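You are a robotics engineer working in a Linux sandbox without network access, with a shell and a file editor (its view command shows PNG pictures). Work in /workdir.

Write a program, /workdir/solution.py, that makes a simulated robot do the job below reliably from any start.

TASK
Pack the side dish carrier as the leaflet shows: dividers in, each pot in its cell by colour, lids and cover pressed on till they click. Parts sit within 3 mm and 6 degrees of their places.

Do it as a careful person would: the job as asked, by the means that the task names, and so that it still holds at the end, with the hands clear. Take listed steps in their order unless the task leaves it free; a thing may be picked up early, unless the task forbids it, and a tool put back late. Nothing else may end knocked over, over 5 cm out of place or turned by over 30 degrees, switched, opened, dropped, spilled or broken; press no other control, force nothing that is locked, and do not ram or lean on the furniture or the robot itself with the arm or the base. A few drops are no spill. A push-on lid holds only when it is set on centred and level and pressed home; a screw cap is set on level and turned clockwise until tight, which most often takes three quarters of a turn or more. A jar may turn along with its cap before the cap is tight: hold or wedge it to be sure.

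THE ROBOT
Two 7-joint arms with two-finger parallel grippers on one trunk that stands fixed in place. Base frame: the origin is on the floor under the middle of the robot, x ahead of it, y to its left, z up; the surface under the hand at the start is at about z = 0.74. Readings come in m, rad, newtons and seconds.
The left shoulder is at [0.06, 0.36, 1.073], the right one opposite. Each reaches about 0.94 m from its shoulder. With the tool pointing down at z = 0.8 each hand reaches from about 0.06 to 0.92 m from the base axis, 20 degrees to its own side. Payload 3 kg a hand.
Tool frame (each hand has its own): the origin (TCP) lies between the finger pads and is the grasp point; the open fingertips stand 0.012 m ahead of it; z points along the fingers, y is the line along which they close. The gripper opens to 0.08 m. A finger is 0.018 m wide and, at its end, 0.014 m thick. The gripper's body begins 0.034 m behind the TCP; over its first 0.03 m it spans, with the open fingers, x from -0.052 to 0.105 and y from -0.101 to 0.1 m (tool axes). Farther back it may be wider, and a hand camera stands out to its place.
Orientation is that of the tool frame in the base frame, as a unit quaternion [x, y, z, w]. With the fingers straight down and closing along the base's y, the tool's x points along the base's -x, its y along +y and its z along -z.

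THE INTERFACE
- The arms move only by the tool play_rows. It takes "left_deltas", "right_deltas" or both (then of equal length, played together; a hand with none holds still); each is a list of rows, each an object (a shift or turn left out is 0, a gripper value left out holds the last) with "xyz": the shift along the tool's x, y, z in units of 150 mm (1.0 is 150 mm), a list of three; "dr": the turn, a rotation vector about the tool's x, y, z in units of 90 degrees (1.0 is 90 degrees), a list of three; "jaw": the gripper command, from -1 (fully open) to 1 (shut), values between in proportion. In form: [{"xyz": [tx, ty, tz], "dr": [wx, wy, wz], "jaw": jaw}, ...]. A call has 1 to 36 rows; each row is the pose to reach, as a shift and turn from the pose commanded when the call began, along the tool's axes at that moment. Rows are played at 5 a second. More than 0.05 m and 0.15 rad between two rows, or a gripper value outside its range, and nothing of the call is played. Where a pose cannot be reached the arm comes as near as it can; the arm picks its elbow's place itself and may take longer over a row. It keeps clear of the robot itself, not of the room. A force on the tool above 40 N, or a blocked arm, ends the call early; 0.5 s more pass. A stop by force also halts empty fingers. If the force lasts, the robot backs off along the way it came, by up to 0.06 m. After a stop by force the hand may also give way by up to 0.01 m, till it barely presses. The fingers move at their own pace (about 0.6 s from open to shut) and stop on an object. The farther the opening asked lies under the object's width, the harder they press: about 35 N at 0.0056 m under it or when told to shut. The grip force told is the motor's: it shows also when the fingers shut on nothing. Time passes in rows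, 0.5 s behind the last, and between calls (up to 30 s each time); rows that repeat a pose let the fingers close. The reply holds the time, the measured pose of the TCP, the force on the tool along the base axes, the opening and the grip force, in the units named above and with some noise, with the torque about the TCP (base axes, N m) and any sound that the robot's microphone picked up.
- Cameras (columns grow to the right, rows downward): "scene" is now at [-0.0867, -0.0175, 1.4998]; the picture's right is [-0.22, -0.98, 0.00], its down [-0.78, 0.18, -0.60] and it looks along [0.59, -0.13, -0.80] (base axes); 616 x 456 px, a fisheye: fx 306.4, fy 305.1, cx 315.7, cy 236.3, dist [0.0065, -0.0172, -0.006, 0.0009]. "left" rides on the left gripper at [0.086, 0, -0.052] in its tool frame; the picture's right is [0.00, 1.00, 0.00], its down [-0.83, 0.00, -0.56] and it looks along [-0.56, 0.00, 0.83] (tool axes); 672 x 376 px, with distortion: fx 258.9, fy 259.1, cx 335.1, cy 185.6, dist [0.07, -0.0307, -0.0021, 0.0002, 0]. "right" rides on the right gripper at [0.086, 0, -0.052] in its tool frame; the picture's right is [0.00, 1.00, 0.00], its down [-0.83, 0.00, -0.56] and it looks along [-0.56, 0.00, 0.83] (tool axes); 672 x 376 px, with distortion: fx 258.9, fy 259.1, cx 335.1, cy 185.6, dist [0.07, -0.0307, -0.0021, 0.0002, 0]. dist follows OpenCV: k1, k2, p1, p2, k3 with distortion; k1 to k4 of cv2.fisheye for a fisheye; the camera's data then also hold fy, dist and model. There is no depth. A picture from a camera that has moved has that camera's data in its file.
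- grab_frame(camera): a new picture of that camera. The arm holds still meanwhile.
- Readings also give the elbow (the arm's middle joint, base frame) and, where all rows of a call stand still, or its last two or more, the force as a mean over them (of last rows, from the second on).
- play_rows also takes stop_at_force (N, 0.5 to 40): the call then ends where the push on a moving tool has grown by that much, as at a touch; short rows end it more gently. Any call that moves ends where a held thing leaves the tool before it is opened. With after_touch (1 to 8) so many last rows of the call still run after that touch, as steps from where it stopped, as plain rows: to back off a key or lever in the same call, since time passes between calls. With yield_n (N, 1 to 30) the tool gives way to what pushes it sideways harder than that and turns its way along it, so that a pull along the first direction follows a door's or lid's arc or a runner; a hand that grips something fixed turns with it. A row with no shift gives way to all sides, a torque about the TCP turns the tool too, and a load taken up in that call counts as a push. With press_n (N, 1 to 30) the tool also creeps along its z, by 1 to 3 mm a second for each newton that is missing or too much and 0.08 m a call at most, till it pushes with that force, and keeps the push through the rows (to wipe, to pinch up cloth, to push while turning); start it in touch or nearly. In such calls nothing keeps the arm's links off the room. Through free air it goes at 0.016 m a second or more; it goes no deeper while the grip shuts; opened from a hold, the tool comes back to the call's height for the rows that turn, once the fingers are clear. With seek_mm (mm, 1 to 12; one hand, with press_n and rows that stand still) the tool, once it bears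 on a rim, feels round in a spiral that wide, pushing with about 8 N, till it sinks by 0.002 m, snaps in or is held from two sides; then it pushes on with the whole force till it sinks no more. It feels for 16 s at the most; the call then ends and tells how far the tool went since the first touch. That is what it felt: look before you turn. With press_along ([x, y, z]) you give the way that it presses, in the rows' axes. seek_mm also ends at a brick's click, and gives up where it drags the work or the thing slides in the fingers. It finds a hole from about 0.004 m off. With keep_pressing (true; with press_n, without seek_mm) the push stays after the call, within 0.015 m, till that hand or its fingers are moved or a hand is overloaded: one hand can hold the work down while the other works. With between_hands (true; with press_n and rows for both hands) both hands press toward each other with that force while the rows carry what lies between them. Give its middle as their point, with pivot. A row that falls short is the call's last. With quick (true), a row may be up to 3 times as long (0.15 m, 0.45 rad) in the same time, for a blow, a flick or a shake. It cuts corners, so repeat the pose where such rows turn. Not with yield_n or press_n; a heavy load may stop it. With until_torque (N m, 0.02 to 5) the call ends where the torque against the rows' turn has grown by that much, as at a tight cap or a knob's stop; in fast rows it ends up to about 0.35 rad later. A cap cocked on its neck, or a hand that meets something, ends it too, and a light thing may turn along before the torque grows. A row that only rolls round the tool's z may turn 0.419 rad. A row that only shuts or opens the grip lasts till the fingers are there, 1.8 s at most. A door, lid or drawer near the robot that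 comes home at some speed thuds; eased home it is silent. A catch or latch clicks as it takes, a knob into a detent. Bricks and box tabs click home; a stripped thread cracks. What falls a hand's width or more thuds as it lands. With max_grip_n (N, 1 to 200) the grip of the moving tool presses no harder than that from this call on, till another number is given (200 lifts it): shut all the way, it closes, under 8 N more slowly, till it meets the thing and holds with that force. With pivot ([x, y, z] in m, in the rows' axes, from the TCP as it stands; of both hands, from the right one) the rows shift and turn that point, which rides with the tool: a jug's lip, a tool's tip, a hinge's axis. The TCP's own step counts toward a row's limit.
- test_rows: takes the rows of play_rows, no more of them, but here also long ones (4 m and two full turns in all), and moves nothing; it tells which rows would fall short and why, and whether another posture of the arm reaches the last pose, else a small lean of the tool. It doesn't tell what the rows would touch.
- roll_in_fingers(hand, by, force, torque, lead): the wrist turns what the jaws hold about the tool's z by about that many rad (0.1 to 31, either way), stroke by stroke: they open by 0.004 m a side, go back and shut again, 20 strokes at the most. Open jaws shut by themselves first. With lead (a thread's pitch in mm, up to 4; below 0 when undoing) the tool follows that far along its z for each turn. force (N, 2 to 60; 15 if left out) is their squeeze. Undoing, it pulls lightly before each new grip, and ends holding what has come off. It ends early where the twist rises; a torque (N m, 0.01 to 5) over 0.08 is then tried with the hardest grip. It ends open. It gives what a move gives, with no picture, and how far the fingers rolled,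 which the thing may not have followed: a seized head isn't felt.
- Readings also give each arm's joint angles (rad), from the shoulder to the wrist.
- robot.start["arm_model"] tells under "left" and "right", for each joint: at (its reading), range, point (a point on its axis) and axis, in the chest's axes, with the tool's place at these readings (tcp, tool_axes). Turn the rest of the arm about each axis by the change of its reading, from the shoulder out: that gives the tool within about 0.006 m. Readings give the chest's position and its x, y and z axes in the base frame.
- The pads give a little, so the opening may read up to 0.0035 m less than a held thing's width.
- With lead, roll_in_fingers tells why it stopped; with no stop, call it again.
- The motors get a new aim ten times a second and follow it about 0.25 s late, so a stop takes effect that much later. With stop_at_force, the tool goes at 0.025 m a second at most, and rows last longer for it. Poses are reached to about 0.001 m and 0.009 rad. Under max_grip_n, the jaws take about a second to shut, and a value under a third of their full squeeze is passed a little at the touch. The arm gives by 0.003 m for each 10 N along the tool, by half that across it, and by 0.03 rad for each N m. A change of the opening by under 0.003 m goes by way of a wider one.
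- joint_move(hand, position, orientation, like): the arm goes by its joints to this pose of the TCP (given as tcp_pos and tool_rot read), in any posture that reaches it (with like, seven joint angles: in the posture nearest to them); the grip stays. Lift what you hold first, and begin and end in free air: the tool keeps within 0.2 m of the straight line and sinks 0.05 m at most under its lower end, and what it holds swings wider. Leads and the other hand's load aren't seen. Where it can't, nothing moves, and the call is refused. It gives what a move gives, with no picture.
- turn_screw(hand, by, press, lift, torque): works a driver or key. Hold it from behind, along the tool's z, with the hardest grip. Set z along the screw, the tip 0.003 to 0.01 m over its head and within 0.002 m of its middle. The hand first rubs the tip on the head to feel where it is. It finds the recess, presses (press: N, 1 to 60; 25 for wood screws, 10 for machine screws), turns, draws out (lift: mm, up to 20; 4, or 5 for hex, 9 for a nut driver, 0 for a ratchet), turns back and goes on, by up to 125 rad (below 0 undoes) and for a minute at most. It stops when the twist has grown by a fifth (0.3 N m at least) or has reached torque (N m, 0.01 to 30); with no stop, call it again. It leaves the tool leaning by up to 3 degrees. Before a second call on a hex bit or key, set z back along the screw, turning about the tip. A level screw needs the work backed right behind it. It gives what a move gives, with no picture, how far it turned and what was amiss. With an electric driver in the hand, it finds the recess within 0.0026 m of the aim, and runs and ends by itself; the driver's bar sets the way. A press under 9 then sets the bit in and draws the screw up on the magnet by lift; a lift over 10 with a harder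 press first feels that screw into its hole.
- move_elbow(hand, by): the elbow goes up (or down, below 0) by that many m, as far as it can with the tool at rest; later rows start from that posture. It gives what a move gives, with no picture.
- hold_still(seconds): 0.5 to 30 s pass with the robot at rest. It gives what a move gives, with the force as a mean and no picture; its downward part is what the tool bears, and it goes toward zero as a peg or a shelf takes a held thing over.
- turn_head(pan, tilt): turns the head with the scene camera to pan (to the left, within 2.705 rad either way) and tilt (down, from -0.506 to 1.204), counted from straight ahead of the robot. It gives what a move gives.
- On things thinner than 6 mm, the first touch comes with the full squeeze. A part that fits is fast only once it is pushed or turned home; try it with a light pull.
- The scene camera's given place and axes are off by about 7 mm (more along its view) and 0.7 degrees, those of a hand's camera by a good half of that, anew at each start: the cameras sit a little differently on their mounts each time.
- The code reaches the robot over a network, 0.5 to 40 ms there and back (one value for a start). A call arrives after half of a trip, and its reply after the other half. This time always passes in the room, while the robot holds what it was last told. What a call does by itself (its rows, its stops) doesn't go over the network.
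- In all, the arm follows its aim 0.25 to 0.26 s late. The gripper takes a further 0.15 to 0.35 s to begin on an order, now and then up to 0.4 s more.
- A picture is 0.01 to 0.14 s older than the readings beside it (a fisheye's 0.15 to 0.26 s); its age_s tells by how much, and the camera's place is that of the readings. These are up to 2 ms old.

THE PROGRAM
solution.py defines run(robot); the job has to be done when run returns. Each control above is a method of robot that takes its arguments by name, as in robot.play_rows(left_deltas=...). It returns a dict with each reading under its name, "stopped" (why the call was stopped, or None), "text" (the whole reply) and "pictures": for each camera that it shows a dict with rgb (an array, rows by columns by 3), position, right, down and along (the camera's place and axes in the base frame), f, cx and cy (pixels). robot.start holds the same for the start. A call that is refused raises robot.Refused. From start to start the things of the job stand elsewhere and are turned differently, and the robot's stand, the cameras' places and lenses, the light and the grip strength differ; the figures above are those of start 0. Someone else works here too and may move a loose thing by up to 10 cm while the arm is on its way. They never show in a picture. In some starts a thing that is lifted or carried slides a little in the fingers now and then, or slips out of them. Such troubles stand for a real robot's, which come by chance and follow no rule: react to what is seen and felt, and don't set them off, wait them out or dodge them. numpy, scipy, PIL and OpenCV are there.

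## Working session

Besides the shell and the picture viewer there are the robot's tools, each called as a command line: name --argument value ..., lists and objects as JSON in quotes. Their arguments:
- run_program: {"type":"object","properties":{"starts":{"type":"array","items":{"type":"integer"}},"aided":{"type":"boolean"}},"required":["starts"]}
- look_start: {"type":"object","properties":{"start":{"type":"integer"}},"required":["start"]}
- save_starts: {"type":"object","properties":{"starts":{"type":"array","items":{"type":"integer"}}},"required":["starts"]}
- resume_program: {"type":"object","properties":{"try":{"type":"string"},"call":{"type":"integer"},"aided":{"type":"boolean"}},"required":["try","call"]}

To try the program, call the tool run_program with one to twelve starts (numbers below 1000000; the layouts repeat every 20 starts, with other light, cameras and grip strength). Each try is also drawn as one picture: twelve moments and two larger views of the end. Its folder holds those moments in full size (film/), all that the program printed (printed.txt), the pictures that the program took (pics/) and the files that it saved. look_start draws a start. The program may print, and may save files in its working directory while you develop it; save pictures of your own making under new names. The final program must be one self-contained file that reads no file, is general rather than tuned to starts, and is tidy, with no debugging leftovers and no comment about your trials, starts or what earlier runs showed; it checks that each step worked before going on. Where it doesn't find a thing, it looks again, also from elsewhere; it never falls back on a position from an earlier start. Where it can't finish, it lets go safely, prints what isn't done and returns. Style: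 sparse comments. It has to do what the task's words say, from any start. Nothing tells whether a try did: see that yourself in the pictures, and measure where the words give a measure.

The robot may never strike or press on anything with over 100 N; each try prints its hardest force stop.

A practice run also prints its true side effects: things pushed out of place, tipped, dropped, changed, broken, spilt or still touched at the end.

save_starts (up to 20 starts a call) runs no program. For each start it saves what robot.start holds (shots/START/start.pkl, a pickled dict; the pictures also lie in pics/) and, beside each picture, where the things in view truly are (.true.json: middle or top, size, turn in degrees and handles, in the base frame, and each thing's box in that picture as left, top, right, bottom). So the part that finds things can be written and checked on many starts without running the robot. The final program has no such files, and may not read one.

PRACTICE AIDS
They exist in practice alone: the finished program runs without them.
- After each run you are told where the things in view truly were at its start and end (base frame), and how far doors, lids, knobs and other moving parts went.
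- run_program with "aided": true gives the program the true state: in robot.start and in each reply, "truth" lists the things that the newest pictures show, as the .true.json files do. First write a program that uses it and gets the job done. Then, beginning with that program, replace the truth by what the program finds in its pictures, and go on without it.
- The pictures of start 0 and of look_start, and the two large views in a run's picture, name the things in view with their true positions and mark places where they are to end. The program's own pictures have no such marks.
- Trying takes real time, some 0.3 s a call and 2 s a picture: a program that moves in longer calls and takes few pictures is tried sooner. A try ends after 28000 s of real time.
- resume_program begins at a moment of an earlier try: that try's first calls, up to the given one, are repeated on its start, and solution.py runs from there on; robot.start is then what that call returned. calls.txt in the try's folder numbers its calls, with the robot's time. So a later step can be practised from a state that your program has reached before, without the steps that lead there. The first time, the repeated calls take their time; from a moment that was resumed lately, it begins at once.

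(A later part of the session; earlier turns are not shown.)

```bash
cd /workdir && cat src/25_fit.py src/30_arm.py src/40_bench.py
```

```text
# ---------------------------------------------------------------- matching outlines

def hidden(thing, points, eye, others):
    """What is down in the pan counts as hidden, as the steel mirrors it, unless a fallen thing has to be made out."""
    rays = points[:, None] + (eye - points)[:, None] * np.linspace(0.1, 0.9, 40)[:, None] ** 2
    blocked = np.zeros(len(points), bool)
    for other in others:
        if other is not thing and other.distance(rays[::4, ::4]).min() < 0.03:
            blocked |= (other.gaps(rays) if thing.fallen else other.distance(rays)).min(1) < 0.001
    return blocked


def contrast(change, cues):
    expected = dot(change, cues[..., :3])
    return expected + (expected > -2) * cues[..., 3] * length(change * [1, 1, 0.6])


class Match:
    """The edges that a view shows within some pixels of a thing's outline."""

    def __init__(self, view, thing, others, window):
        pose, eye = thing.pose, view.pose.p
        points, normals, cues, shown = (column[0] for column in thing.outline((pose.inverse() @ eye)[None], 12))
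        points, normals, cues = pose @ points[shown], normals[shown] @ pose.R.T, cues[shown]
        pixel = length(points - eye)[:, None] / view.picture["f"]
        steps = np.arange(-window - 1.5, window + 1.51, 0.25)
        colours, clear = view.sample(points[:, None] + (normals * pixel)[:, None] * steps[:, None])
        slope, steps = contrast(colours[:, 8:] - colours[:, :-8], cues[:, None]), steps[5:-5]
        before, here, after = slope[:, :-2], slope[:, 1:-1], slope[:, 2:]
        peaks = np.where((here > before) & (here >= after), here, 0)
        best = np.arange(len(points)), np.argmax(peaks / (1 + (steps / window) ** 2), 1)
        bend = np.minimum(before + after - 2 * here, -1e-6)[best]
        self.points, self.normals = points, normals / pixel
        self.usable = clear[:, 4:-4].all(1) & ~hidden(thing, points, eye, others)
        self.offsets = steps[best[1]] + 0.125 * np.clip((before - after)[best] / bend, -1, 1)
        self.weights = self.usable * np.clip(peaks[best] / 6 - 0.5, 0, 1)

    def hits(self, tolerance):
        return self.weights * (abs(self.offsets) < np.maximum(1.2, tolerance * length(self.normals)))

    def rates(self, frame):
        """Pixels by which each edge point moves for shifts along and turns about a frame's axes."""
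        return np.hstack([self.normals @ frame.R, np.cross(self.points - frame.p, self.normals) @ frame.R])


def support(views, thing, others, needed=0.5, tolerance=0.0007):
    """The share of the outline that lies on edges; it counts less if too little of it is in sight."""
    matches = [Match(view, thing, others, round(tolerance * 3000)) for view in views]
    in_sight = sum(match.usable.mean() for match in matches)
    return sum(match.hits(tolerance).mean() for match in matches) / max(in_sight, needed)


def fit(views, slacks, others, windows=(4, 2.5, 1.5, 1.5)):
    """Moves things or camera mounts within their slack till the outlines lie on the edges."""
    slack = np.concatenate(list(slacks.values()))
    used = np.zeros(len(slack))
    columns = {item: slice(6 * index, 6 * index + 6) for index, item in enumerate(slacks)}
    pairs = [(view, item) for view in views for item in slacks if isinstance(item, Thing)]
    for window in windows:
        rows = []
        for view, thing in pairs:
            match = Match(view, thing, others, window)
            rate = np.zeros((len(match.points), len(slack)))
            rate[:, columns[thing]] = match.rates(thing.pose @ thing.grip)
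            if view.camera in columns:
                rate[:, columns[view.camera]] = -match.rates(view.pose)
            rows.append((rate * slack, match.offsets, match.weights))
        rates, offsets, weights = (np.concatenate(column) for column in zip(*rows))
        step = np.zeros(len(slack))
        for scale in window * np.array([1, 0.5, 0.3, 0.25, 0.25, 0.25]):
            weighted = rates.T * weights / (1 + ((offsets - rates @ step) / scale) ** 2)
            step = np.linalg.solve(weighted @ rates + np.eye(len(slack)), weighted @ offsets - used)
        used += step
        for item in slacks:
            item.nudge((step * slack)[columns[item]])


def rough_scores(views, thing, places, axes, gap):
    """How well the colours change across the outline, for many poses at once."""
    total = seen = expected = 0
    for view in views:
        points, normals, cues, shown = thing.outline(((view.pose.p - places)[:, None] @ axes)[:, 0], 4)
        (inner, clear), (outer, also) = (view.sample((points + way * normals) @ axes.swapaxes(-1, -2) + places[:, None])
                                         for way in (-gap, gap))
        scores, usable = np.tanh(contrast(outer - inner, cues) / 20), shown & clear & also
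        if thing.fallen:
            scores = (scores + 2 * thing.has_tint(tints(inner)) - thing.has_tint(tints(outer))) / 3
        total, seen, expected = total + (scores * usable).sum(1), seen + usable.sum(1), expected + shown.sum(1)
    return total / np.maximum(seen, 0.7 * expected / len(views) ** 0.5)


def hunt(views, thing, others, middles, axes, spread, gap, count=5):
    """A random search that scatters the best poses less and less; it starts from middles and axes of the thing."""
    brood = max(1, 3000 // len(middles))
    for scale in [1, *(0.5 * 0.75 ** np.arange(8))]:
        steps = RANDOM.normal(size=(len(middles), brood, 6)) * scale * np.asarray(spread)
        steps[:, 0] = 0
        middles = (middles[:, None] + steps[..., :3] @ axes.swapaxes(1, 2)).reshape(-1, 3)
        axes = np.repeat(axes, brood, 0) @ turn(steps[..., 3:].reshape(-1, 3))
        scores = rough_scores(views, thing, middles - axes @ thing.middle, axes, 0.0012 + gap * scale ** 0.7)
        scores *= has_room(thing, middles, axes, others)
        family = 1 if scale == 1 else brood
        best = scores.reshape(-1, family).argmax(1) + np.arange(0, len(scores), family)
        best = best[np.argsort(-scores[best])[:6 * count]]
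        middles, axes, brood = middles[best], axes[best], 30
    return [Pose(middle, turned) @ Pose(-thing.middle) for middle, turned in zip(middles[:count], axes)]


def measure(views, thing, others, slack, reach=1.0, needed=0.5):
    """Support and pose of the best fit close to where the thing is thought to be."""
    score, pose = best_fit(views, thing, others, [thing.pose], slack, needed)
    if score < thing.sure:
        spread = np.multiply(slack, reach)
        starts = hunt(views, thing, others, thing.pose @ thing.middle[None], thing.pose.R[None], spread, 0.002)
        score, pose = best_fit(views, thing, others, [thing.pose] + starts, slack, needed)
    return score, pose


def guesses(view, thing, places, turns, step, count):
    """The poses that fit best among all places and turns, no two of them close together."""
    found = []
    if len(places):
        scores = np.array([rough_scores([view], thing, places, axes, 0.7 * step) for axes in turns])
        while len(found) < count and scores.max() > 0.15:
            row, column = np.unravel_index(scores.argmax(), scores.shape)
            found.append(Pose(places[column], turns[row]))
            scores[:, length(places - places[column]) < 2.5 * step] = 0
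    return found


def table_guesses(view, thing, others, middle, reach):
    """Likely poses on the free table around a place."""
    offsets = np.arange(-reach, reach, thing.search_step)
    places = grid(offsets, offsets, [0])
    places = places[length(places) < reach] + [middle[0], middle[1], TABLE + thing.rest]
    places = places[view.shows(places + thing.grip.p) & (length((places - view.pose.p)[:, :2]) < 0.5)]
    if len(places):
        places = places[thing.colour_fits(view, places)]
    places = places[is_free(places + 0.005 * UP, thing, others)]
    return guesses(view, thing, places, [turn(yaw * UP) for yaw in thing.search_yaws], thing.search_step, 4)


def is_free(places, thing, others, room=0.015):
    free = np.ones(places.shape[:-1], bool)
    for other in others:
        if other is not thing and not other.rides_with(thing):
            free &= other.distance(places) > room
    return free


def has_room(thing, middles, axes, others):
    """Whether poses are above the table, and not those of another thing of the same kind."""
    probes = middles + np.multiply.outer([-0.7, 0, 0.7], thing.radius * axes[..., 0])
    alike = [other for other in others if type(other) is type(thing) and not other.missed]
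    return is_free(probes, thing, alike, 0.007).any(0) & (probes[..., 2] > TABLE - 0.002).all(0)


def best_fit(views, thing, others, starts, slack, needed=0.5):
    """Support and pose of the best fit from any of the starts; the thing itself stays as it was."""
    before, best = thing.local, (0.0, None)
    for thing.pose in starts:
        fit(views, {thing: slack}, others, (6, 4, 2.5, 1.5, 1.5))
        score = support(views, thing, others, needed)
        if score > best[0] + 0.02:
            best = score, thing.pose
    thing.local = before
    return best

# ---------------------------------------------------------------- arms

FINGER_SKIN = np.vstack([grid([-0.009, 0.009], np.linspace(0, 0.014, 6), [0.012]),
                         grid(np.linspace(-0.006, 0.006, 5), [0.014], [0.012]), [0, 0.017, 0], [0, 0.028, -0.025]])
HAND_SKIN = np.vstack([grid([-0.025, 0, 0.025], np.linspace(-0.085, 0.085, 9), [-0.036]),
                       grid([-0.02, 0.02], [-0.096, 0.096], [-0.041]),
                       grid([-0.025, 0.025], [-0.103, 0.103], [-0.065, -0.11]),
                       grid([-0.05, 0.05, 0.08, 0.105], [-0.02, 0.02], [-0.034, -0.08]),
                       ring(0.09, -0.15, 8), ring(0.07, -0.28, 8)])


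class Trouble(Exception):
    """A step went wrong in a way that another attempt may mend."""


class Lost(Exception):
    """The job cannot be finished."""


class HemmedIn(Lost):
    """No hand can get at a part."""


class Arm:
    def __init__(self, robot, name):
        self.robot, self.name, self.reply = robot, name, robot.start
        self.side = 1 if name == "left" else -1
        model = robot.start["arm_model"][name]
        chest = Pose(robot.start["chest position"], np.transpose(robot.start["chest axes"]))
        self.shoulder = chest @ model["point"][0]
        self.aim = Pose(self.read("tcp_pos"), turn(turn_vector(chest.R @ np.transpose(model["tool_axes"]))))
        self.doubt = np.array([0.2, 0.01])
        self.rest = tool_pose([0.37, self.side * 0.55, TABLE + 0.3], -self.side * 0.7)
        self.camera = Camera(robot.start["pictures"][name], self.aim)
        self.held, self.grasp, self.sounds, self.pressed = None, None, "", False

    def read(self, what):
        return np.array(self.reply[f"{self.name}_{what}"])

    @property
    def pose(self):
        return Pose(self.read("tcp_pos"), Rotation.from_quat(self.read("tool_rot")).as_matrix())

    @property
    def opening(self):
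        return float(self.read("gripper_width"))

    @property
    def grips(self):
        return max(0.7 * self.grasp.width - 0.002, 0.0014) < self.opening < self.grasp.width + 0.002

    def bearing(self, p):
        return np.arctan2(p[1] - self.shoulder[1], p[0] - self.shoulder[0])

    def unwrapped_yaw(self, pose):
        """The tool's yaw, counted so that it stays inside the last joint's range."""
        middle = self.bearing(pose.p) - self.side * np.pi / 4
        return middle + wrap(pose.yaw - middle)

    def strain(self, pose):
        """How awkward a tool pose is for this arm; infinite if it is out of reach."""
        along = pose.R[:, 2]
        flange = pose.p - 0.207 * along - self.shoulder
        outward = unit(flange - along * (flange @ along))
        stretch = length(flange - 0.088 * outward)
        roll = self.side * np.arctan2(-outward @ pose.R[:, 1], -outward @ pose.R[:, 0])
        roll = wrap(roll + np.pi / 4) - np.pi / 4
        if not (0.225 < stretch < 0.713 and -3.4 < roll < 1.8 and along[2] < -0.4):
            return np.inf
        excess = (stretch - 0.66) / 0.03, (0.3 - stretch) / 0.04, (-self.side * pose.p[1] - 0.17) / 0.09
        return 0.15 * roll ** 2 + (np.maximum(excess, 0) ** 2).sum()

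    def rows(self, poses):
        steps = [self.aim.inverse() @ pose for pose in poses]
        return [{"xyz": (step.p / 0.15).tolist(), "dr": (turn_vector(step.R) / (np.pi / 2)).tolist()} for step in steps]

    def play(self, poses, opening=None, **options):
        """Plays the poses as rows and keeps track of the commanded pose, from which rows count."""
        rows = self.rows(poses)
        if opening is not None:
            rows[0]["jaw"] = float(np.clip(1 - opening / 0.04, -1, 1))
        try:
            self.reply = self.robot.play_rows(**{f"{self.name}_deltas": rows}, **options)
        except self.robot.Refused as refusal:
            raise Trouble(f"a move was refused ({refusal})")
        self.sounds += str(self.reply.get("heard", ""))
        goal, tool = poses[-1], self.pose
        miss, twist = tool.p - goal.p, turn_vector(goal.R.T @ tool.R)
        arrived = not self.reply["stopped"] and not any("out of reach" in key for key in self.reply)
        self.doubt[0] += (length(goal.p - self.aim.p) / 0.2) ** 2
        if not arrived or self.pressed:
            self.doubt[0] = 1e6
        if length(twist) > 0.03 or "yield_n" in options:
            self.doubt[1] = 1e6
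        self.pressed &= goal is self.aim
        # Running mean of the misses; a doubt of 1 is the scatter of a single arrival.
        gain = self.doubt / (self.doubt + 1)
        self.aim = Pose(goal.p + gain[0] * miss, turn(turn_vector(goal.R @ turn(gain[1] * twist))))
        self.doubt = gain + [0.02, 0.002]
        return arrived

    def line(self, start, goal, step):
        """Rows along a straight line, eased at both ends."""
        swing = self.unwrapped_yaw(goal) - self.unwrapped_yaw(start)
        rest = turn_vector((turn(swing * UP) @ start.R).T @ goal.R)
        count = max(length(goal.p - start.p) / step, np.hypot(swing, length(rest)) / 0.14)
        pace = np.r_[0.4, np.ones(int(count)), 0.55, 0.1]
        return [Pose(start.p + s * (goal.p - start.p), turn(s * swing * UP) @ start.R @ turn(s * rest))
                for s in np.cumsum(pace) / pace.sum()]

    def move(self, *goals, step=0.045, opening=None):
        legs = [self.line(a, b, step) for a, b in zip((self.aim,) + goals, goals)]
        poses = sum(legs, [])
        while poses:
            arrived = self.play(poses[:21], opening)
            if self.held and not self.grips:
                raise Trouble(f"the {self.held.name} has left the fingers")
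            if not arrived:
                raise Trouble(f"the {self.name} arm did not arrive ({self.reply['stopped'] or 'out of reach'})")
            poses, opening = poses[21:], None

    def reaches(self, *goals):
        poses = sum((self.line(a, b, 0.045)[::-4][::-1] for a, b in zip((self.aim,) + goals, goals)), [])
        return "fall short" not in self.robot.test_rows(**{f"{self.name}_deltas": self.rows(poses)})["text"]

    def feel(self, goal, force):
        """Goes slowly toward the goal; tells whether it got there without a touch."""
        count = int(np.clip(length(goal.p - self.aim.p) / 0.004 + 1, 1, 36))
        way = [Pose(p, goal.R) for p in np.linspace(self.aim.p, goal.p, count + 1)[1:]]
        return self.play(way, stop_at_force=force)

    def press(self, force, rows=8, **options):
        self.pressed = True
        self.play([self.aim] * rows, press_n=force, press_along=(-UP @ self.aim.R).tolist(), **options)

    def jaws(self, opening, **options):
        self.play([self.aim] * 2, opening, **options)

    def look(self):
        view = View(self.robot.grab_frame(camera=self.name)["pictures"][self.name], self.camera)
        view.hide_fingers(self.pose, self.opening)
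        return view

    def skin(self, pose, opening, loaded=True):
        """Points on the hand and the forearm, and on the fingers and what they hold, for a pose of the tool."""
        forearm = np.linspace(pose @ (-0.25 * UP), self.shoulder + 0.2 * UP, 6)
        finger = FINGER_SKIN + [0, opening / 2, 0]
        tips = [finger, finger * [1, -1, 1]]
        if self.held and loaded:
            tips.append(self.held.local @ self.held.hull)
        return np.vstack([pose @ HAND_SKIN, forearm]), pose @ np.vstack(tips)


# ---------------------------------------------------------------- finding things and getting about

SEARCH_SPOTS = [(0.55, -0.12), (0.5, 0.2), (0.55, -0.42), (0.36, -0.05), (0.7, 0.15), (0.7, -0.25), (0.38, 0.35)]
MOUNT_SLACK = [0.006] * 3 + [0.01] * 3


def viewpoint(target, distance, yaw, lean):
    pose = tool_pose(target, yaw, lean)
    return pose.shifted(-pose.R @ (LENS @ (distance * UP)))


class Bench:
    """Knows where things are, and moves the arms among them."""

    def __init__(self, robot, things):
        self.things, self.table = things, Table("table")
        self.arms = [Arm(robot, "right"), Arm(robot, "left")]
        self.busy, self.setbacks = self.arms[0], 0

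    @property
    def known(self):
        return [thing for thing in self.things if thing.found]

    def other(self, arm):
        return self.arms[arm is self.arms[0]]

    def obstacles(self, arm, *left_out):
        fixed = [self.table, Lane(self.other(arm).shoulder, self.other(arm).rest.p, 0.1)]
        return fixed + [thing for thing in self.known if thing not in left_out and not thing.rides_with(arm)]

    def whim(self, count=None):
        """A random cost, so that a choice which keeps failing is not made for ever."""
        return RANDOM.uniform(0, 1.5 * max(self.setbacks - 1, 0), count)

    def effort(self, arm, pose, opening, obstacles, loaded=True):
        """The cost of a tool pose in strain and crowding; infinite if it cannot be taken."""
        cost = arm.strain(pose)
        if cost < np.inf:
            hand, tips = arm.skin(pose, opening, loaded)
            for thing in obstacles:
                gap = min(thing.gaps(hand).min(), 3 * thing.gaps(tips).min())
                if gap < 0:
                    return np.inf
                cost += 12 * np.exp(-gap / 0.005)
        return cost

    def go(self, arm, goal, opening=None):
        """Moves to the goal, over whatever is in the way."""
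        obstacles, start = self.obstacles(arm), arm.aim
        margin = 0.011 + (0.1 * arm.held.radius if arm.held else 0)
        for height in np.arange(min(start.p[2], goal.p[2]), TABLE + 0.5, 0.008):
            first, last = (pose.at_height(max(height, pose.p[2])) for pose in (start, goal))
            swept = np.vstack([points for pose in arm.line(first, last, 0.015)
                               for width in {arm.opening, opening or arm.opening} for points in arm.skin(pose, width)])
            if all(thing.gaps(swept).min() > margin for thing in obstacles):
                break
        way = [high for high, low in ((first, start), (last, goal)) if high.p[2] > low.p[2]]
        arm.move(*way, goal, step=0.03 if arm.held else 0.045, opening=opening)

    def park(self, arm):
        if length(arm.aim.p - arm.rest.p) > 0.02:
            self.go(arm, arm.rest)

    def use(self, arm):
        self.park(self.other(arm))
        self.busy = arm

    def vantage(self, arm, target, distance, yaw, lean, lanes=()):
        """The feasible viewpoint that is closest to the wanted one."""
        obstacles, best = self.obstacles(arm) + list(lanes), (np.inf, None)
        changes = grid(np.linspace(-3, 3, 31), np.linspace(-0.3, 0.6, 7), [1, 0.85, 1.15])
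        costs = (changes - [0, 0, 1]) ** 2 @ [3, 12, 50] + 4 * self.whim(len(changes))
        for index in np.argsort(costs):
            if costs[index] < best[0]:
                swing, tip, scale = changes[index]
                pose = viewpoint(target, distance * scale, yaw + swing, lean + tip)
                cost = costs[index] + self.effort(arm, pose, 0.08, obstacles)
                best = (cost, pose) if cost < best[0] else best
        if best[1] is None:
            raise Trouble(f"the {arm.name} hand has no place to look from")
        return best[1]

    def look(self, arm, target, distance, yaw, lean):
        self.go(arm, self.vantage(arm, target, distance, yaw, lean), None if arm.held else 0.08)
        return arm.look()

    def search(self, thing, views, middle=(0.55, -0.08), reach=0.6, slack=0):
        """Searches the table in each view in turn, and judges the guesses by all of them."""
        best = (0.0, None)
        for view in views:
            for start in table_guesses(view, thing, self.known, middle, reach):
                score, pose = best_fit(views, thing, self.known, [start], thing.level_slack + slack, 0.65)
                if (score > best[0] + 0.02 and abs(pose.p[2] - TABLE) < 0.02 and thing.looks_right(views, pose.p)
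                        and is_free(pose.p + 0.005 * UP, thing, self.known)):
                    best = score, pose.at_height(TABLE + thing.rest)
            if best[0] > thing.sure:
                break
        return best

    def detect(self, thing, views, *where, doubt=0.2, **options):
        score, pose = self.search(thing, views, *where, **options)
        if score > thing.sure - doubt:
            thing.found_at(pose)
        return not thing.missed

    def search_fallen(self, part, views, middle):
        """The pose of a part that may lie any way up, on the table or on other things."""
        part.fallen = True
        middles = RANDOM.uniform([-0.2, -0.2, 0], [0.2, 0.2, 0.09], (150000, 3)) + [*middle, TABLE]
        for view in views:
            colours, shown = view.sample(middles[:, None] + ring(0.8 * part.middle[2], 0, 3))
            middles = middles[(part.has_tint(tints(colours)) | ~shown).any(1)]
        middles = middles[sum(view.shows(middles) for view in views) > 1]
        if not len(middles):
            return None
        best = (0.0, None)
        for _ in range(3):
            places, axes = RANDOM.choice(middles, 30000), Rotation.random(30000, RANDOM).as_matrix()
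            starts = hunt(views, part, self.known, places, axes, [0.015] * 3 + [0.6] * 3, 0.006, 12)
            starts += [start @ part.flip for start in starts] + [part.pose]
            for start in starts + [part.levelled(start) for start in starts if start.tilt < 0.5]:
                slack = [0.01] * 3 + [min(start.tilt, 0.2)] * 2 + [0.2]
                score, pose = best_fit(views, part, self.known, [start], slack, 1.2)
                if score > part.sure - 0.17 and has_room(part, pose @ part.middle, pose.R, self.known):
                    score += 0.08 * (pose.tilt < 0.12) + 0.2 * np.mean([part.markings(view, pose) for view in views])
                    best = (score, pose) if score > best[0] else best
            if best[0] > 0.9:
                break
        return best[1]

    def track(self, thing, views, dead_band=0.0, slack=None):
        score, pose = measure(views, thing, self.known, slack or thing.level_slack)
        if score < thing.sure and not thing.holder:
            elsewhere = self.search(thing, views, thing.pose.p, 0.13)
            score, pose = elsewhere if elsewhere[0] > score + 0.05 else (score, pose)
        if score < thing.sure - 0.25:
            self.miss(thing)
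        if thing.offset_from(pose) > dead_band:
            thing.pose = pose

    def miss(self, thing, sign=None):
        thing.missed = True
        raise Trouble(sign or f"the {thing.name} is not where it was")

    def seems_gone(self, thing, views, share=0.4):
        matches = [Match(view, thing, self.known, 6) for view in views]
        in_sight = sum(match.usable.mean() for match in matches)
        return in_sight > 0.2 and sum(match.hits(0.0025).mean() for match in matches) < share * in_sight

    def notice_changes(self, view):
        for thing in self.known:
            if not thing.holder and length(thing.pose.p - view.pose.p) < 0.4 and self.seems_gone(thing, [view]):
                score, pose = self.search(thing, [view], thing.pose.p, 0.13)
                if score > thing.sure:
                    thing.pose = pose

    def look_around(self, arm, place):
        self.use(arm)
        yaws = arm.bearing(place) + arm.side * np.array([1.0, -0.5, -2.0])
        yaws = yaws[::1 if (arm.unwrapped_yaw(arm.aim) - yaws[1]) * arm.side > 0 else -1]
        return [self.look(arm, [*place, TABLE + 0.02], 0.29, yaw, -0.1) for yaw in yaws]

    def find(self, thing):
        """Looks where the thing was, then all over the table."""
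        thing.ride_with(None)
        places = [(self.busy, thing.pose.p[:2])] * thing.found + [(self.arms[y > 0], (x, y)) for x, y in SEARCH_SPOTS]
        for arm, place in places:
            views, thing.fallen = self.look_around(arm, place), False
            if self.detect(thing, views, doubt=0.07):
                return
            pose = isinstance(thing, Part) and self.search_fallen(thing, views, place)
            if pose and length(pose.p[:2] - place) > 0.09:
                pose = self.search_fallen(thing, self.look_around(arm, pose.p[:2]), pose.p[:2])
            if pose:
                return thing.found_at(pose)
        raise Lost(f"the {thing.name} is nowhere to be seen")
```

```bash
cd /workdir/dev && cat ev.sh tr.sh sv.py && ./ev.sh 017 | cut -c1-200 | head -120
```

```text
#!/bin/bash
for d in /workdir/runs/$1*; do echo == $(basename $d); grep -E 'INJECT|FALLEN|PLAN.*True|PRINT|no reach' $d/trace.txt | grep -v 'has left the\|packed' | sed 's/ divider//; s/lid of the/lid/; s/ pot//; s/  */ /g; s/PRINT Trying again/!/; s/ row.*//; s/ at \[[^]]*\]//; s/ open.*//; s/pics \[\([0-9]*\)[^]]*\]/@\1/' | uniq -w 12 | cut -c1-130; done
#!/bin/bash
# tr.sh RUN pattern before after
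grep -E -B${3:-4} -A${4:-4} "$2" /workdir/runs/${1/s/_start}/trace.txt | cut -d'|' -f1 | sed -e "s/{'stop_at_force': \(.\)}/feel/; s/  */ /g; s/; the commanded pose is now the measured one//" | cut -c1-${5:-200}
"""sv.py cols scale RUN:idx[:name[:w:h]] ... draws the believed state on logged pictures"""
from off import *
cols,sc=int(sys.argv[1]),float(sys.argv[2]);C={};ims=[]
for a in sys.argv[3:]:
    r,i,*rest=a.split(':')
    if r not in C: C[r]=load(r.replace('s','_start'))[0]
    v=C[r][int(i)];S=state(v)
    T=[t for k,t in S.items() if not rest or k==rest[0].replace('_',' ')]
    crop=(T[0].pose@(T[0].grip.p*.6),int(rest[1]),int(rest[2])) if len(rest)>1 else None
    im=draw(v,T,sc,crop,list(S.values()));cv2.putText(im,a,(3,12),0,.4,(0,255,255),1);ims.append(im)
sheet(ims,cols)
== 017_start2
INJECT blue
FALLEN blue True @53 s 0.92 err[-0.3 -0.7 0. ] tilt 0/0 5s
!: the white is not where it was.
FALLEN white True @61 s 0.83 err[ 0.1 0. -0.2] tilt 0/0 5s
!: the white is not where it was.
FALLEN white True @65 s 0.81 err[-0.3 0.1 0.7] tilt 0/0 6s
!: the white is not where it was.
FALLEN white True @69 s 0.79 err[ 12.7 -207. -5.9] tilt 149/0 14s
PLAN white left cost 30.1 [5.9 0. 9.3] [0. 2.51 0. ]
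!: the fingers shut to 58 mm on the white.
FALLEN white True @78 s 0.72 err[ -94.7 -207.2 -27.5] tilt 151/0 14s
PLAN white right cost 32.6 [3.1 0. 6.9] [0. 2.83 0. ]
!: the fingers shut to 57 mm on the white.
FALLEN white True @84 s 0.84 err[-109.8 -28.6 -7.9] tilt 150/0 14s
PLAN white right cost 27.3 [ 2.1 0. 16. ] [0. 2.36 0. ]
!: the fingers shut to 1 mm on the white.
FALLEN white True @93 s 0.64 err[ 13.5 -216.7 -16.2] tilt 147/0 14s
PLAN white left cost 30.1 [5.9 0. 9.3] [0. 2.51 0. ]
!: the right arm did not arrive (stopped in
FALLEN white True @99 s 0.65 err[ 158.7 -101.6 6.9] tilt 156/0 13s
PLAN white left cost 26.7 [ 2.1 0. 16. ] [0. 2.36 0. ]
!: the fingers shut to 22 mm on the white.
FALLEN white True @109 s 0.75 err[ 162.7 -117.1 -12.4] tilt 176/0 9s
PLAN white left cost 30.5 [ 0.9 0. 13.6] [0. 2.83 0. ]
!: the fingers shut to 24 mm on the white.
FALLEN white True @115 s 0.76 err[ 163.7 -120.4 -12.9] tilt 171/0 13s
PLAN white left cost 30.5 [ 0.9 0. 13.6] [0. 2.83 0. ]
!: the fingers shut to 58 mm on the white.
FALLEN white True @121 s 0.67 err[ 165.5 -118.3 -12.1] tilt 155/0 11s
PLAN white left cost 26.7 [ 2.1 0. 16. ] [0. 2.36 0. ]
!: the fingers shut to 0 mm on the white.
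FALLEN white True @127 s 0.68 err[-106. -108.6 -23.5] tilt 142/0 13s
PLAN white left cost 26.7 [ 2.1 0. 16. ] [0. 2.36 0. ]
PRINT SKIP white the white pot would not go into its place
== 017_start3
INJECT yellow
FALLEN yellow True @41 s 0.94 err[ 0.7 -0.4 0.3] tilt 1/0 5s
INJECT cover
FALLEN cover True @88 s 0.95 4s
== 017_start5
INJECT red
FALLEN red True @33 s 0.97 err[ 0.4 -0.8 0.4] tilt 1/0 5s
INJECT green
FALLEN green True @42 s 0.94 err[-0.4 0.2 -0. ] tilt 0/0 6s
INJECT blue
FALLEN blue True @61 s 0.96 err[ 0.1 -0.2 0.1] tilt 0/0 5s
INJECT lid white
FALLEN lid white True @97 s 0.79 err[-0.2 0.7 -0.3] tilt 1/0 13s
!: the white is not where it was.
FALLEN white True @102 s 0.66 err[ 1.7 -1.1 17.5] tilt 133/0 15s
PLAN white right cost 32.4 [ 0.5 0. 13.2] [0. 2.98 0. ]
!: the hand met something on its way down to the white.
FALLEN white True @108 s 0.67 err[ 0.9 3.4 10.1] tilt 170/0 13s
PLAN white right cost 31.4 [4.5 0. 7.9] [0. 2.67 0. ]
!: the fingers shut to 58 mm on the white.
FALLEN white True @114 s 0.67 err[7.8 1.4 9.5] tilt 104/0 14s
PRINT SKIP white no hand can take the lid white pot to its place
PRINT SKIP lid white no hand can take the white pot to its place
INJECT lid blue
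INJECT cover
== 017_start8
FALLEN left short True @21 s 1.00 err[-0. -0.3 0.8] tilt 89/90 3s
PRINT SKIP left short no hand can get at the left short divider
INJECT lid green
FALLEN lid green True @60 s 0.96 err[-0.6 0.2 1.1] tilt 179/180 4s
PLAN lid green left cost 31.8 [0.5 0. 0.2] [0. 2.98 0. ]
INJECT cover
FALLEN cover True @99 s 0.97 12s
PRINT SKIP cover the pan is nowhere to be seen
```

View /workdir/runs/017_start2/film.png

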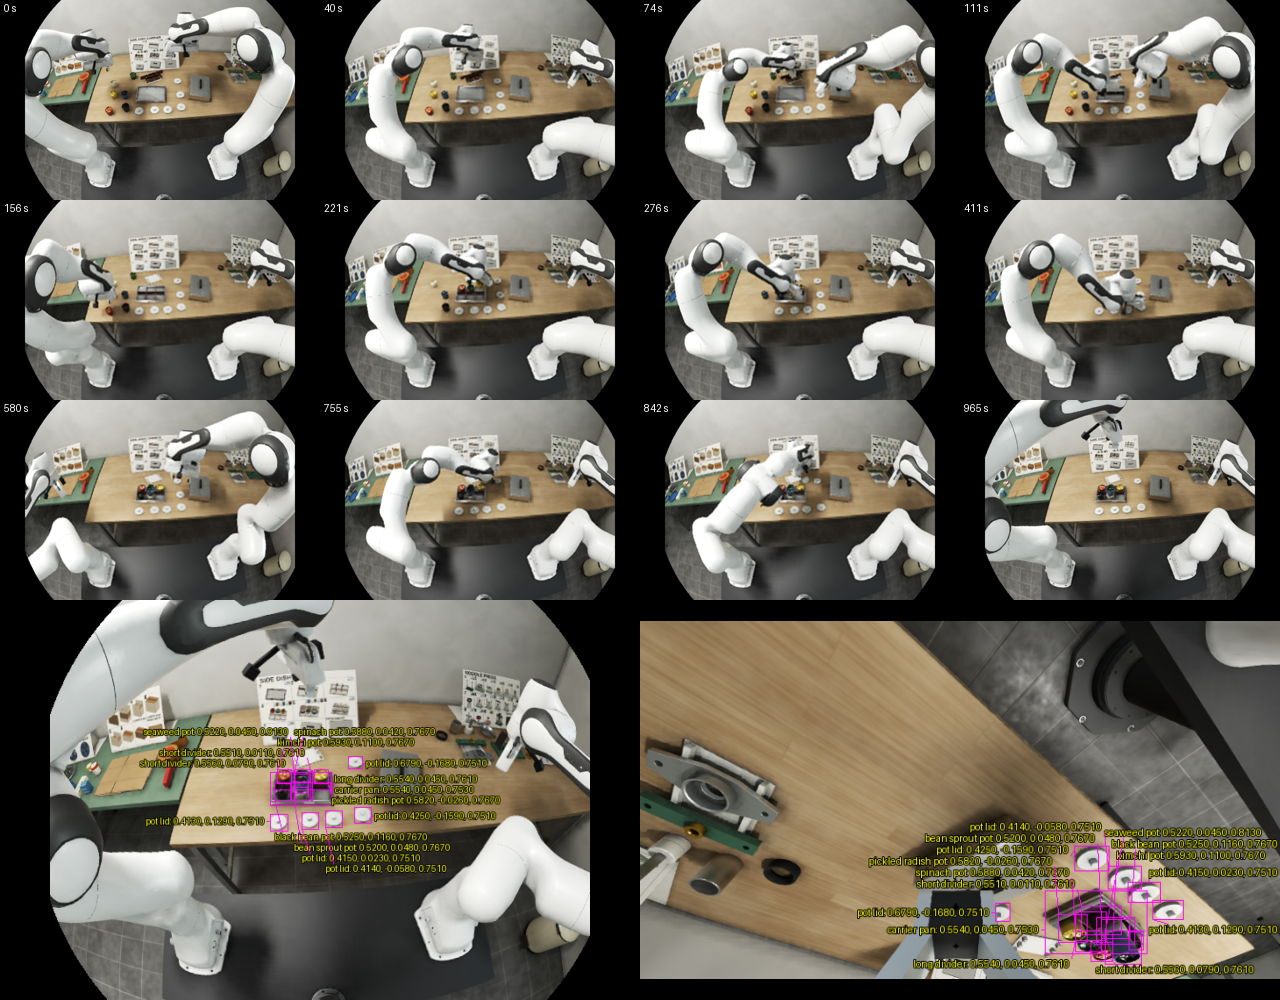

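```bash
cd /workdir/dev && ./tr.sh 017s8 'left short divider has left' 9 6 170; echo ......; ./tr.sh 017s8 'INJECT cover' 1 42 150; python sv.py 2 1 017s8:20 017s8:21 017s8:22 017s8:23
```

```text
 #51 t96.7 l n8 [ 0.6277 -0.0479 0.8093] y-1.56 e[-0. 1.2 2.3] [-1 1 -2] F[-0.6, -0.1, 0.4] w0.0133 
 #52 t99.5 r n11 [ 0.451 -0.1863 0.9331] y1.30 e[ 1.8 -0.5 -0.5] [-4 -5 1] F[-0.7, -0.1, 1.2] w0.0802 
 #53 t101.6 l n8 [ 0.6283 -0.0484 0.7769] y-1.56 e[ 0.6 0.7 -0.1] [ 0 3 -2] F[-0.5, 0.7, -0.1] w0.0133 feel 
 #54 picture 20 left
gone? left short divider False sight 0.94 share 0.85
 #55 t103.5 l n3 [ 0.628 -0.0485 0.7767] y-1.56 e[ 0.1 0.4 -0.3] [ 0 3 -2] F[-0.8, 0.2, -0.1] w0.0026 {'max_grip_n': 7} stopped in row 3 (left hand): the held thing left 
 #56 t104.5 l n2 [ 0.628 -0.0485 0.7767] y-1.56 e[ 0. 0. -0.] [ 0 3 -2] F[0.5, -0.7, 0.2] w0.0021 {'max_grip_n': 30} 
 #57 t105.8 l n4 [ 0.6281 -0.0485 0.7921] y-1.56 e[ 0.1 -0. 0.4] [ 0 3 -2] F[-0.2, 0.4, 0.1] w0.0021 
 #58 t108.8 l n21 [ 0.5748 -0.0154 0.8322] y-0.78 e[ 52.6 -29.7 8.5] [ -2 -4 -778] F[0.0, 0.2, 2.1] w0.0 stopped in row 12 (left hand): the held thing left the tool 
PRINT Trying again: the left short divider has left the fingers.
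 #59 t110.1 l n2 [ 0.5757 -0.0158 0.8317] y-0.78 e[ 0.9 -0.4 -0.5] [ 0 0 -2] F[-0.3, -0.9, -0.5] w0.0129 
 #60 t111.4 l n4 [ 0.575 -0.0155 0.8621] y-0.78 e[-0.3 0.1 0.2] [-1 -2 -1] F[-0.2, 1.2, -0.5] w0.0129 
 #61 t114.2 r n11 [ 0.3698 -0.5505 1.0394] y0.70 e[-0.2 -0.5 -0.6] [ 3 -8 -4] F[1.3, -0.2, 0.5] w0.0802 
 #62 t117.0 l n11 [ 0.5079 -0.0248 0.9548] y0.37 e[-1. -0.5 0.2] [-3 -3 -1] F[0.3, 0.3, 0.6] w0.0793 
 #63 picture 21 left
 #64 t120.2 l n13 [0.538 0.049 0.9532] y-1.13 e[ 0.3 0.3 -1.4] [-3 1 -2] F[-0.1, 0.0, -0.1] w0.0793 
......
 #367 t620.6 r n4 [ 0.4458 -0.3527 0.8334] y0.24 e[-0.3 0. 1.2] [-1 -4 2] F[0.1, 0.4, -3.3] w0.014 
INJECT cover row 16 [ 0.5017 -0.0381 0.9124]
 #368 t625.3 r n20 [ 0.5049 -0.0212 0.9087] y1.57 e[ 0.1 -1. 0.3] [3 6 1] F[0.1, 0.3, -0.1] w0.0217 
 #369 t626.6 r n2 [ 0.505 -0.0212 0.9089] y1.57 e[ 0.1 -0.2 0.3] [1 4 1] F[0.2, 0.1, 0.2] w0.0 
PRINT Trying again: the cover has left the fingers.
 #370 t628.0 r n2 [ 0.505 -0.0212 0.9089] y1.57 e[ 0.1 -0.1 0.2] [1 4 1] F[0.2, 0.3, 1.0] w0.0445 
 #371 t629.3 r n4 [ 0.5064 -0.0197 0.9387] y1.57 e[ 1.4 1.4 -0.1] [1 4 1] F[1.0, 0.1, -0.1] w0.0445 
 #372 t632.3 l n12 [0.3649 0.5458 1.0442] y-0.70 e[-5.1 -4.2 4.2] [3 1 2] F[0.3, -0.4, -0.3] w0.0798 
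 #373 t634.8 r n10 [ 0.5554 -0.0458 0.9538] y2.65 e[-0.1 2.2 -0.8] [-2 1 2] F[-1.1, -0.9, -0.5] w0.0796 
 #374 picture 99 right
 #375 t638.1 r n13 [ 0.4824 -0.0738 0.9539] y1.15 e[ 1.2 -0.3 -0.7] [ 4 2 -2] F[-0.7, -1.1, 0.8] w0.0796 
 #376 picture 100 right
 #377 t641.3 r n13 [0.4507 0.0005 0.9545] y-0.35 e[ 0.1 1.8 -0.1] [ 0 -5 0] F[-0.3, 0.2, 0.1] w0.0796 
 #378 picture 101 right
detect cover False 0.06->0.06 at [ 0.5047 -0.021 0.8311] y1.574 moved 0.0 2s
FALLEN cover True pics [99, 100, 101] s 0.97 at [ 0.4954 -0.0421 0.803 ] 12s
PLAN cover right cost 0.0 [ 0. 0. 76.] [0. 0. 0.] open 0.045 makeshift False yaw 3.14 0s
 #380 t657.9 r n15 [ 0.483 -0.0586 0.8783] y1.43 e[0.1 0.1 0.6] [ 4 4 -3] F[0.6, 0.1, 1.0] w0.0446 
 #381 t660.0 r n8 [ 0.4872 -0.0513 0.8483] y1.43 e[-0.6 1. -0.5] [ 1 5 -3] F[0.2, -0.3, 0.1] w0.0446 feel 
 #382 t664.2 r n3 [ 0.4869 -0.0513 0.8484] y1.43 e[-0.7 0.7 -0.2] [ 0 1 -2] F[0.6, -0.9, 0.1] w0.0138 {'max_grip_n': 7} 
 #383 t665.7 r n2 [ 0.4869 -0.0513 0.8484] y1.43 e[-0.5 0.5 -0.2] [ 0 1 -2] F[0.2, 0.7, -0.5] w0.0137 {'max_grip_n': 60} 
 #384 t667.0 r n4 [ 0.4857 -0.0556 0.8628] y1.43 e[ 0.8 -0.7 -0.2] [-1 0 1] F[0.3, 1.1, -2.7] w0.0137 
 #385 t670.8 r n16 [ 0.5565 -0.0472 0.9561] y2.65 e[ 0.8 -0.1 1.5] [ 4 -2 -2] F[0.8, 0.1, -2.9] w0.0137 
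 #386 picture 102 right
 #387 t674.1 r n13 [ 0.4807 -0.0731 0.9537] y1.15 e[-0.8 -0.5 -0.9] [2 2 1] F[-0.1, -0.4, -3.1] w0.0137 
 #388 picture 103 right
 #389 t677.3 r n13 [ 0.4511 -0.0014 0.9552] y-0.34 e[ 0.4 -0.9 0.6] [1 1 3] F[-0.2, -0.8, -2.8] w0.0137 
 #390 picture 104 right
detect pan False 0.00->0.00 at [ 0.5048 -0.02 0.74 ] y1.573 moved 0.0 err[-0.2 -0. 0. ] tilt 0/0 4s
 #391 t682.7 r n6 [ 0.4999 -0.0891 0.9549] y-0.55 e[-0.9 1.1 0.3] [-5 -1 -1] F[0.0, 0.0, -3.2] w0.0137 
 #392 picture 105 right
 #393 t685.9 r n13 [ 0.5168 -0.1677 0.9545] y0.95 e[ 0. -0.7 -0.1] [ 0 -5 -5] F[-0.1, 0.9, -3.6] w0.0137 
 #394 picture 106 right
 #395 t689.2 r n13 [ 0.5946 -0.1559 0.955 ] y2.45 e[0.1 0.6 0.4] [ 1 -3 -7] F[0.0, -0.5, -2.7] w0.0137 
 #396 picture 107 right
detect pan False 0.01->0.01 at [ 0.5048 -0.02 0.74 ] y1.573 moved 0.0 err[-0.2 -0. 0. ] tilt 0/0 3s
 #397 t696.8 r n18 [ 0.3725 -0.5491 1.0413] y0.70 e[2.5 0.9 1.3] [-4 1 0] F[0.3, -0.1, -3.4] w0.0137 
 #398 t699.7 l n12 [0.4556 0.1672 0.9511] y0.65 e[ 1.4 2.1 -3.5] [ 6 -5 3] F[0.1, 1.0, -0.5] w0.0798 
 #399 picture 108 left
 #400 t703.0 l n13 [0.4618 0.2443 0.955 ] y-0.84 e[-0.2 1.1 0.4] [6 0 5] F[-0.3, -0.4, 1.0] w0.0798 
 #401 picture 109 left
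 #402 t706.2 l n13 [0.5415 0.2419 0.9551] y-2.35 e[1.1 0.9 0.5] [4 0 3] F[0.2, 0.1, 0.2] w0.0798 
 #403 picture 110 left
detect pan False 0.98->0.98 at [ 0.5048 -0.02 0.74 ] y1.573 moved 0.0 err[-0.2 -0. 0. ] tilt 0/0 3s
```

View /workdir/dev/m.png

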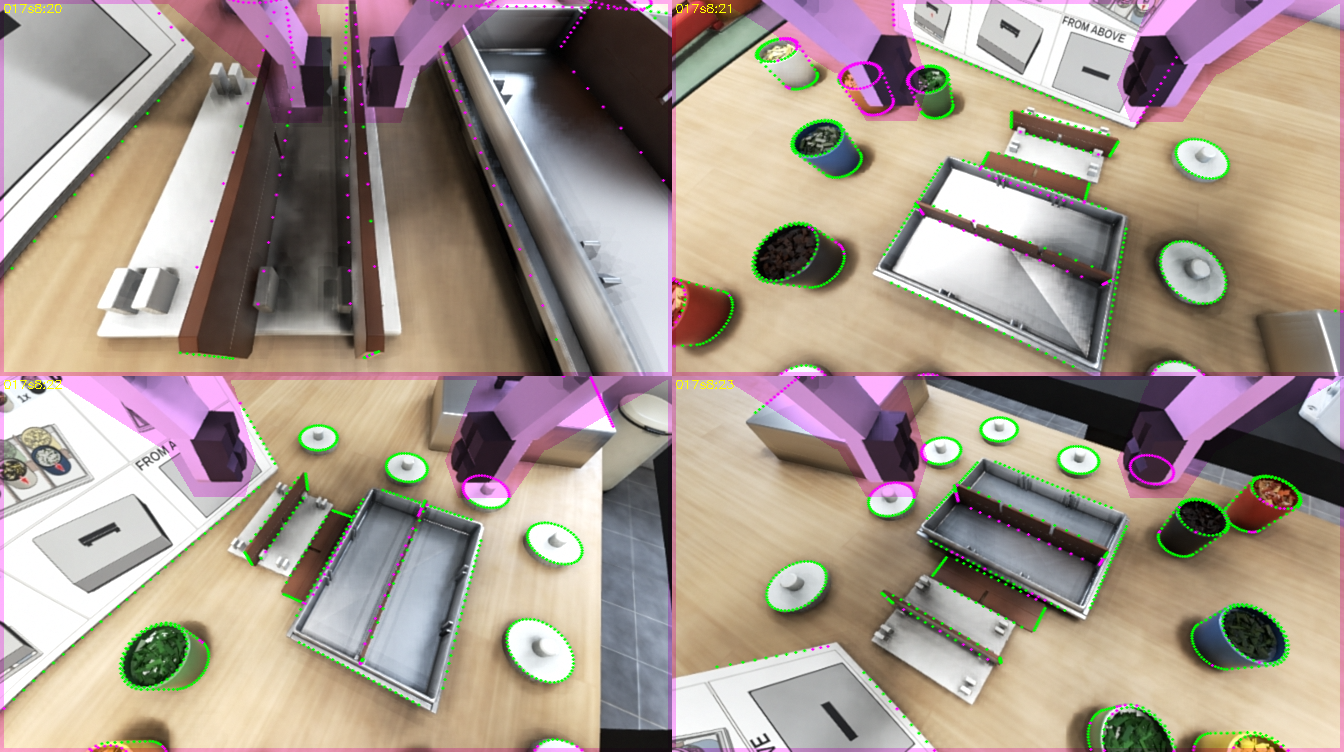

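```bash
cd /workdir/dev && cat hooks.py | head -60; grep -h "held thing left" ../runs/017*/trace.txt | cut -c1-260; sed -n 52,60p ../runs/017_start8/calls.txt | cut -c1-300
```

```text
# ---- development hooks
import pickle as _pk, time as _time, builtins as _bi
_LOG = []
_TR = open('trace.txt', 'w')
_P = []
def trace(*a):
    _bi.print(*a, file=_TR, flush=True)
def print(*a):
    trace('PRINT', *a); _bi.print(*a)
np.set_printoptions(suppress=True, linewidth=200, precision=4)
def _mm(v): return np.round(np.array(v) * 1000, 1)
_play, _look = Arm.play, Arm.look
_N = [0]
def _play2(self, poses, opening=None, **o):
    try:
        return _play(self, poses, opening, **o)
    finally:
        t, g, r = self.pose, poses[-1], self.reply
        extra = {k: v for k, v in r.items() if k not in self.robot.start and 'allow' not in k and 'mean force' not in k and not k.startswith('stopped in')}
        st = r['stopped'] or ''
        trace(f"  #{_N[0]} t{r['clock']} {self.name[0]} n{len(poses)} {t.p} y{t.yaw:.2f} e{_mm(t.p-g.p)} {np.round(turn_vector(t.R@g.R.T)*1000).astype(int)} F{r[self.name+'_wrist_force']} w{self.opening}",
              {k: v for k, v in o.items() if k != 'press_along'} or '', 'TOUCH' if 'as much as was asked' in st else st, extra or '', '|', r[self.name+'_joint angles'])
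def _state():
    return {t.name: (t.pose.p, t.pose.R, getattr(t.holder, 'name', None)) for t in _P[0].known} if _P else {}
def _look2(self):
    v = _look(self)
    trace(f'  #{_N[0]} picture {len(_LOG)} {self.name}')
    pic = dict(v.picture); pic['rgb'] = cv2.imencode('.png', pic['rgb'])[1]
    _LOG.append((self.name, pic, {k: x for k, x in self.robot.last.items() if k != 'pictures'}, f'#{_N[0]}', (self.camera.mount.p, self.camera.mount.R), _state(), self.robot.truth))
    v.index = len(_LOG) - 1
    return v
Arm.play, Arm.look = _play2, _look2
class _Spy:
    def __init__(s, r): s._r = r; s.start = s.last = r.start; s.Refused = r.Refused; s.truth = None
    def __getattr__(s, n):
        def f(**k):
            r = getattr(s._r, n)(**k); _N[0] += 1
            if n == 'grab_frame': s.truth = r.get('truth')
            elif 'clock' in r: s.last = r
            return r
        return f
_NAMES = dict(red='kimchi', green='spinach', yellow='radish', black='black', white='sprout', blue='seaweed')
def _true(t):
    key = 'lid' if isinstance(t, Lid) else _NAMES[t.colour] if isinstance(t, Pot) else 'short' if 'short' in t.name else t.name
    return sorted([x for x in _P[0].arms[0].robot.truth or [] if key in x['name']], key=lambda x: length(t.pose @ t.middle - x['centre']))
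def _err(t):
    return ''.join(f"err{_mm(t.pose @ (t.solids[-1][4] / 2 * UP) - x['centre'])} tilt {np.degrees(t.pose.tilt):.0f}/{x.get('tilt')}" for x in _true(t)[:1])
def _wrap(cls, name):
    f = getattr(cls, name)
    def g(self, thing, views, *a, **k):
        p0, t0 = thing.pose, _time.process_time()
        oth = [] if name == 'check_grip' else self.known
        s0 = support(views, thing, oth, .25) if thing.found else 0
        ex = ''
        if name != 'detect':
            s, p = best_fit(views, thing, oth, [p0], thing.grip_slack if name == 'check_grip' else thing.level_slack, .25)
            if p: ex = f'fit {s:.2f} {_mm((p@thing.grip.p-p0@thing.grip.p)@(p0.R if name == "check_grip" else np.eye(3)))} {_mm(turn_vector(p0.R.T@p.R)).round().astype(int)}'
        r = f(self, thing, views, *a, **k)
  #307 t625.2 r n21 [ 0.4598 -0.2773  1.004 ] y-0.88 e[ -39.4 -120.1   16.4] [-347 -108  690] F[-1.1, 0.0, -0.4] w0.0631  stopped in row 16 (left hand): the held thing left the tool; the commanded pose is now the measured one {'heard': 'thud'} | [-1.979, 0.01,
PRINT Trying again: the right arm did not arrive (stopped in row 16 (left hand): the held thing left the tool; the commanded pose is now the measured one).
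  #337 t705.5 l n2 [ 0.6788 -0.0598  0.7644] y-2.48 e[2.1 0.5 4.6] [ 4 -5  1] F[-0.5, 0.8, 2.7] w0.0217 {'max_grip_n': 20} stopped in row 2 (left hand): the held thing left the tool; the commanded pose is now the measured one  | [-0.052, 1.496, 1.14, 1.052, -0
  #55 t101.7 l n3 [ 0.5903 -0.0552  0.7773] y-1.70 e[-0.3  0.1  0. ] [ 0  0 -1] F[1.0, -0.4, -1.3] w0.0029 {'max_grip_n': 7} stopped in row 1 (left hand): the held thing left the tool; the commanded pose is now the measured one  | [-0.054, 1.087, 0.874, 1.613,
  #55 t103.5 l n3 [ 0.628  -0.0485  0.7767] y-1.56 e[ 0.1  0.4 -0.3] [ 0  3 -2] F[-0.8, 0.2, -0.1] w0.0026 {'max_grip_n': 7} stopped in row 3 (left hand): the held thing left the tool; the commanded pose is now the measured one  | [0.079, 1.035, 0.686, 1.501, 
  #58 t108.8 l n21 [ 0.5748 -0.0154  0.8322] y-0.78 e[ 52.6 -29.7   8.5] [  -2   -4 -778] F[0.0, 0.2, 2.1] w0.0  stopped in row 12 (left hand): the held thing left the tool; the commanded pose is now the measured one  | [0.033, 0.728, 0.644, 1.845, -0.607, 0.7
52 99.5 s play_rows
53 101.6 s play_rows
54 101.7 s grab_frame
55 103.5 s play_rows
56 104.5 s play_rows
57 105.8 s play_rows
58 108.8 s play_rows
59 110.1 s play_rows
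60 111.4 s play_rows
```

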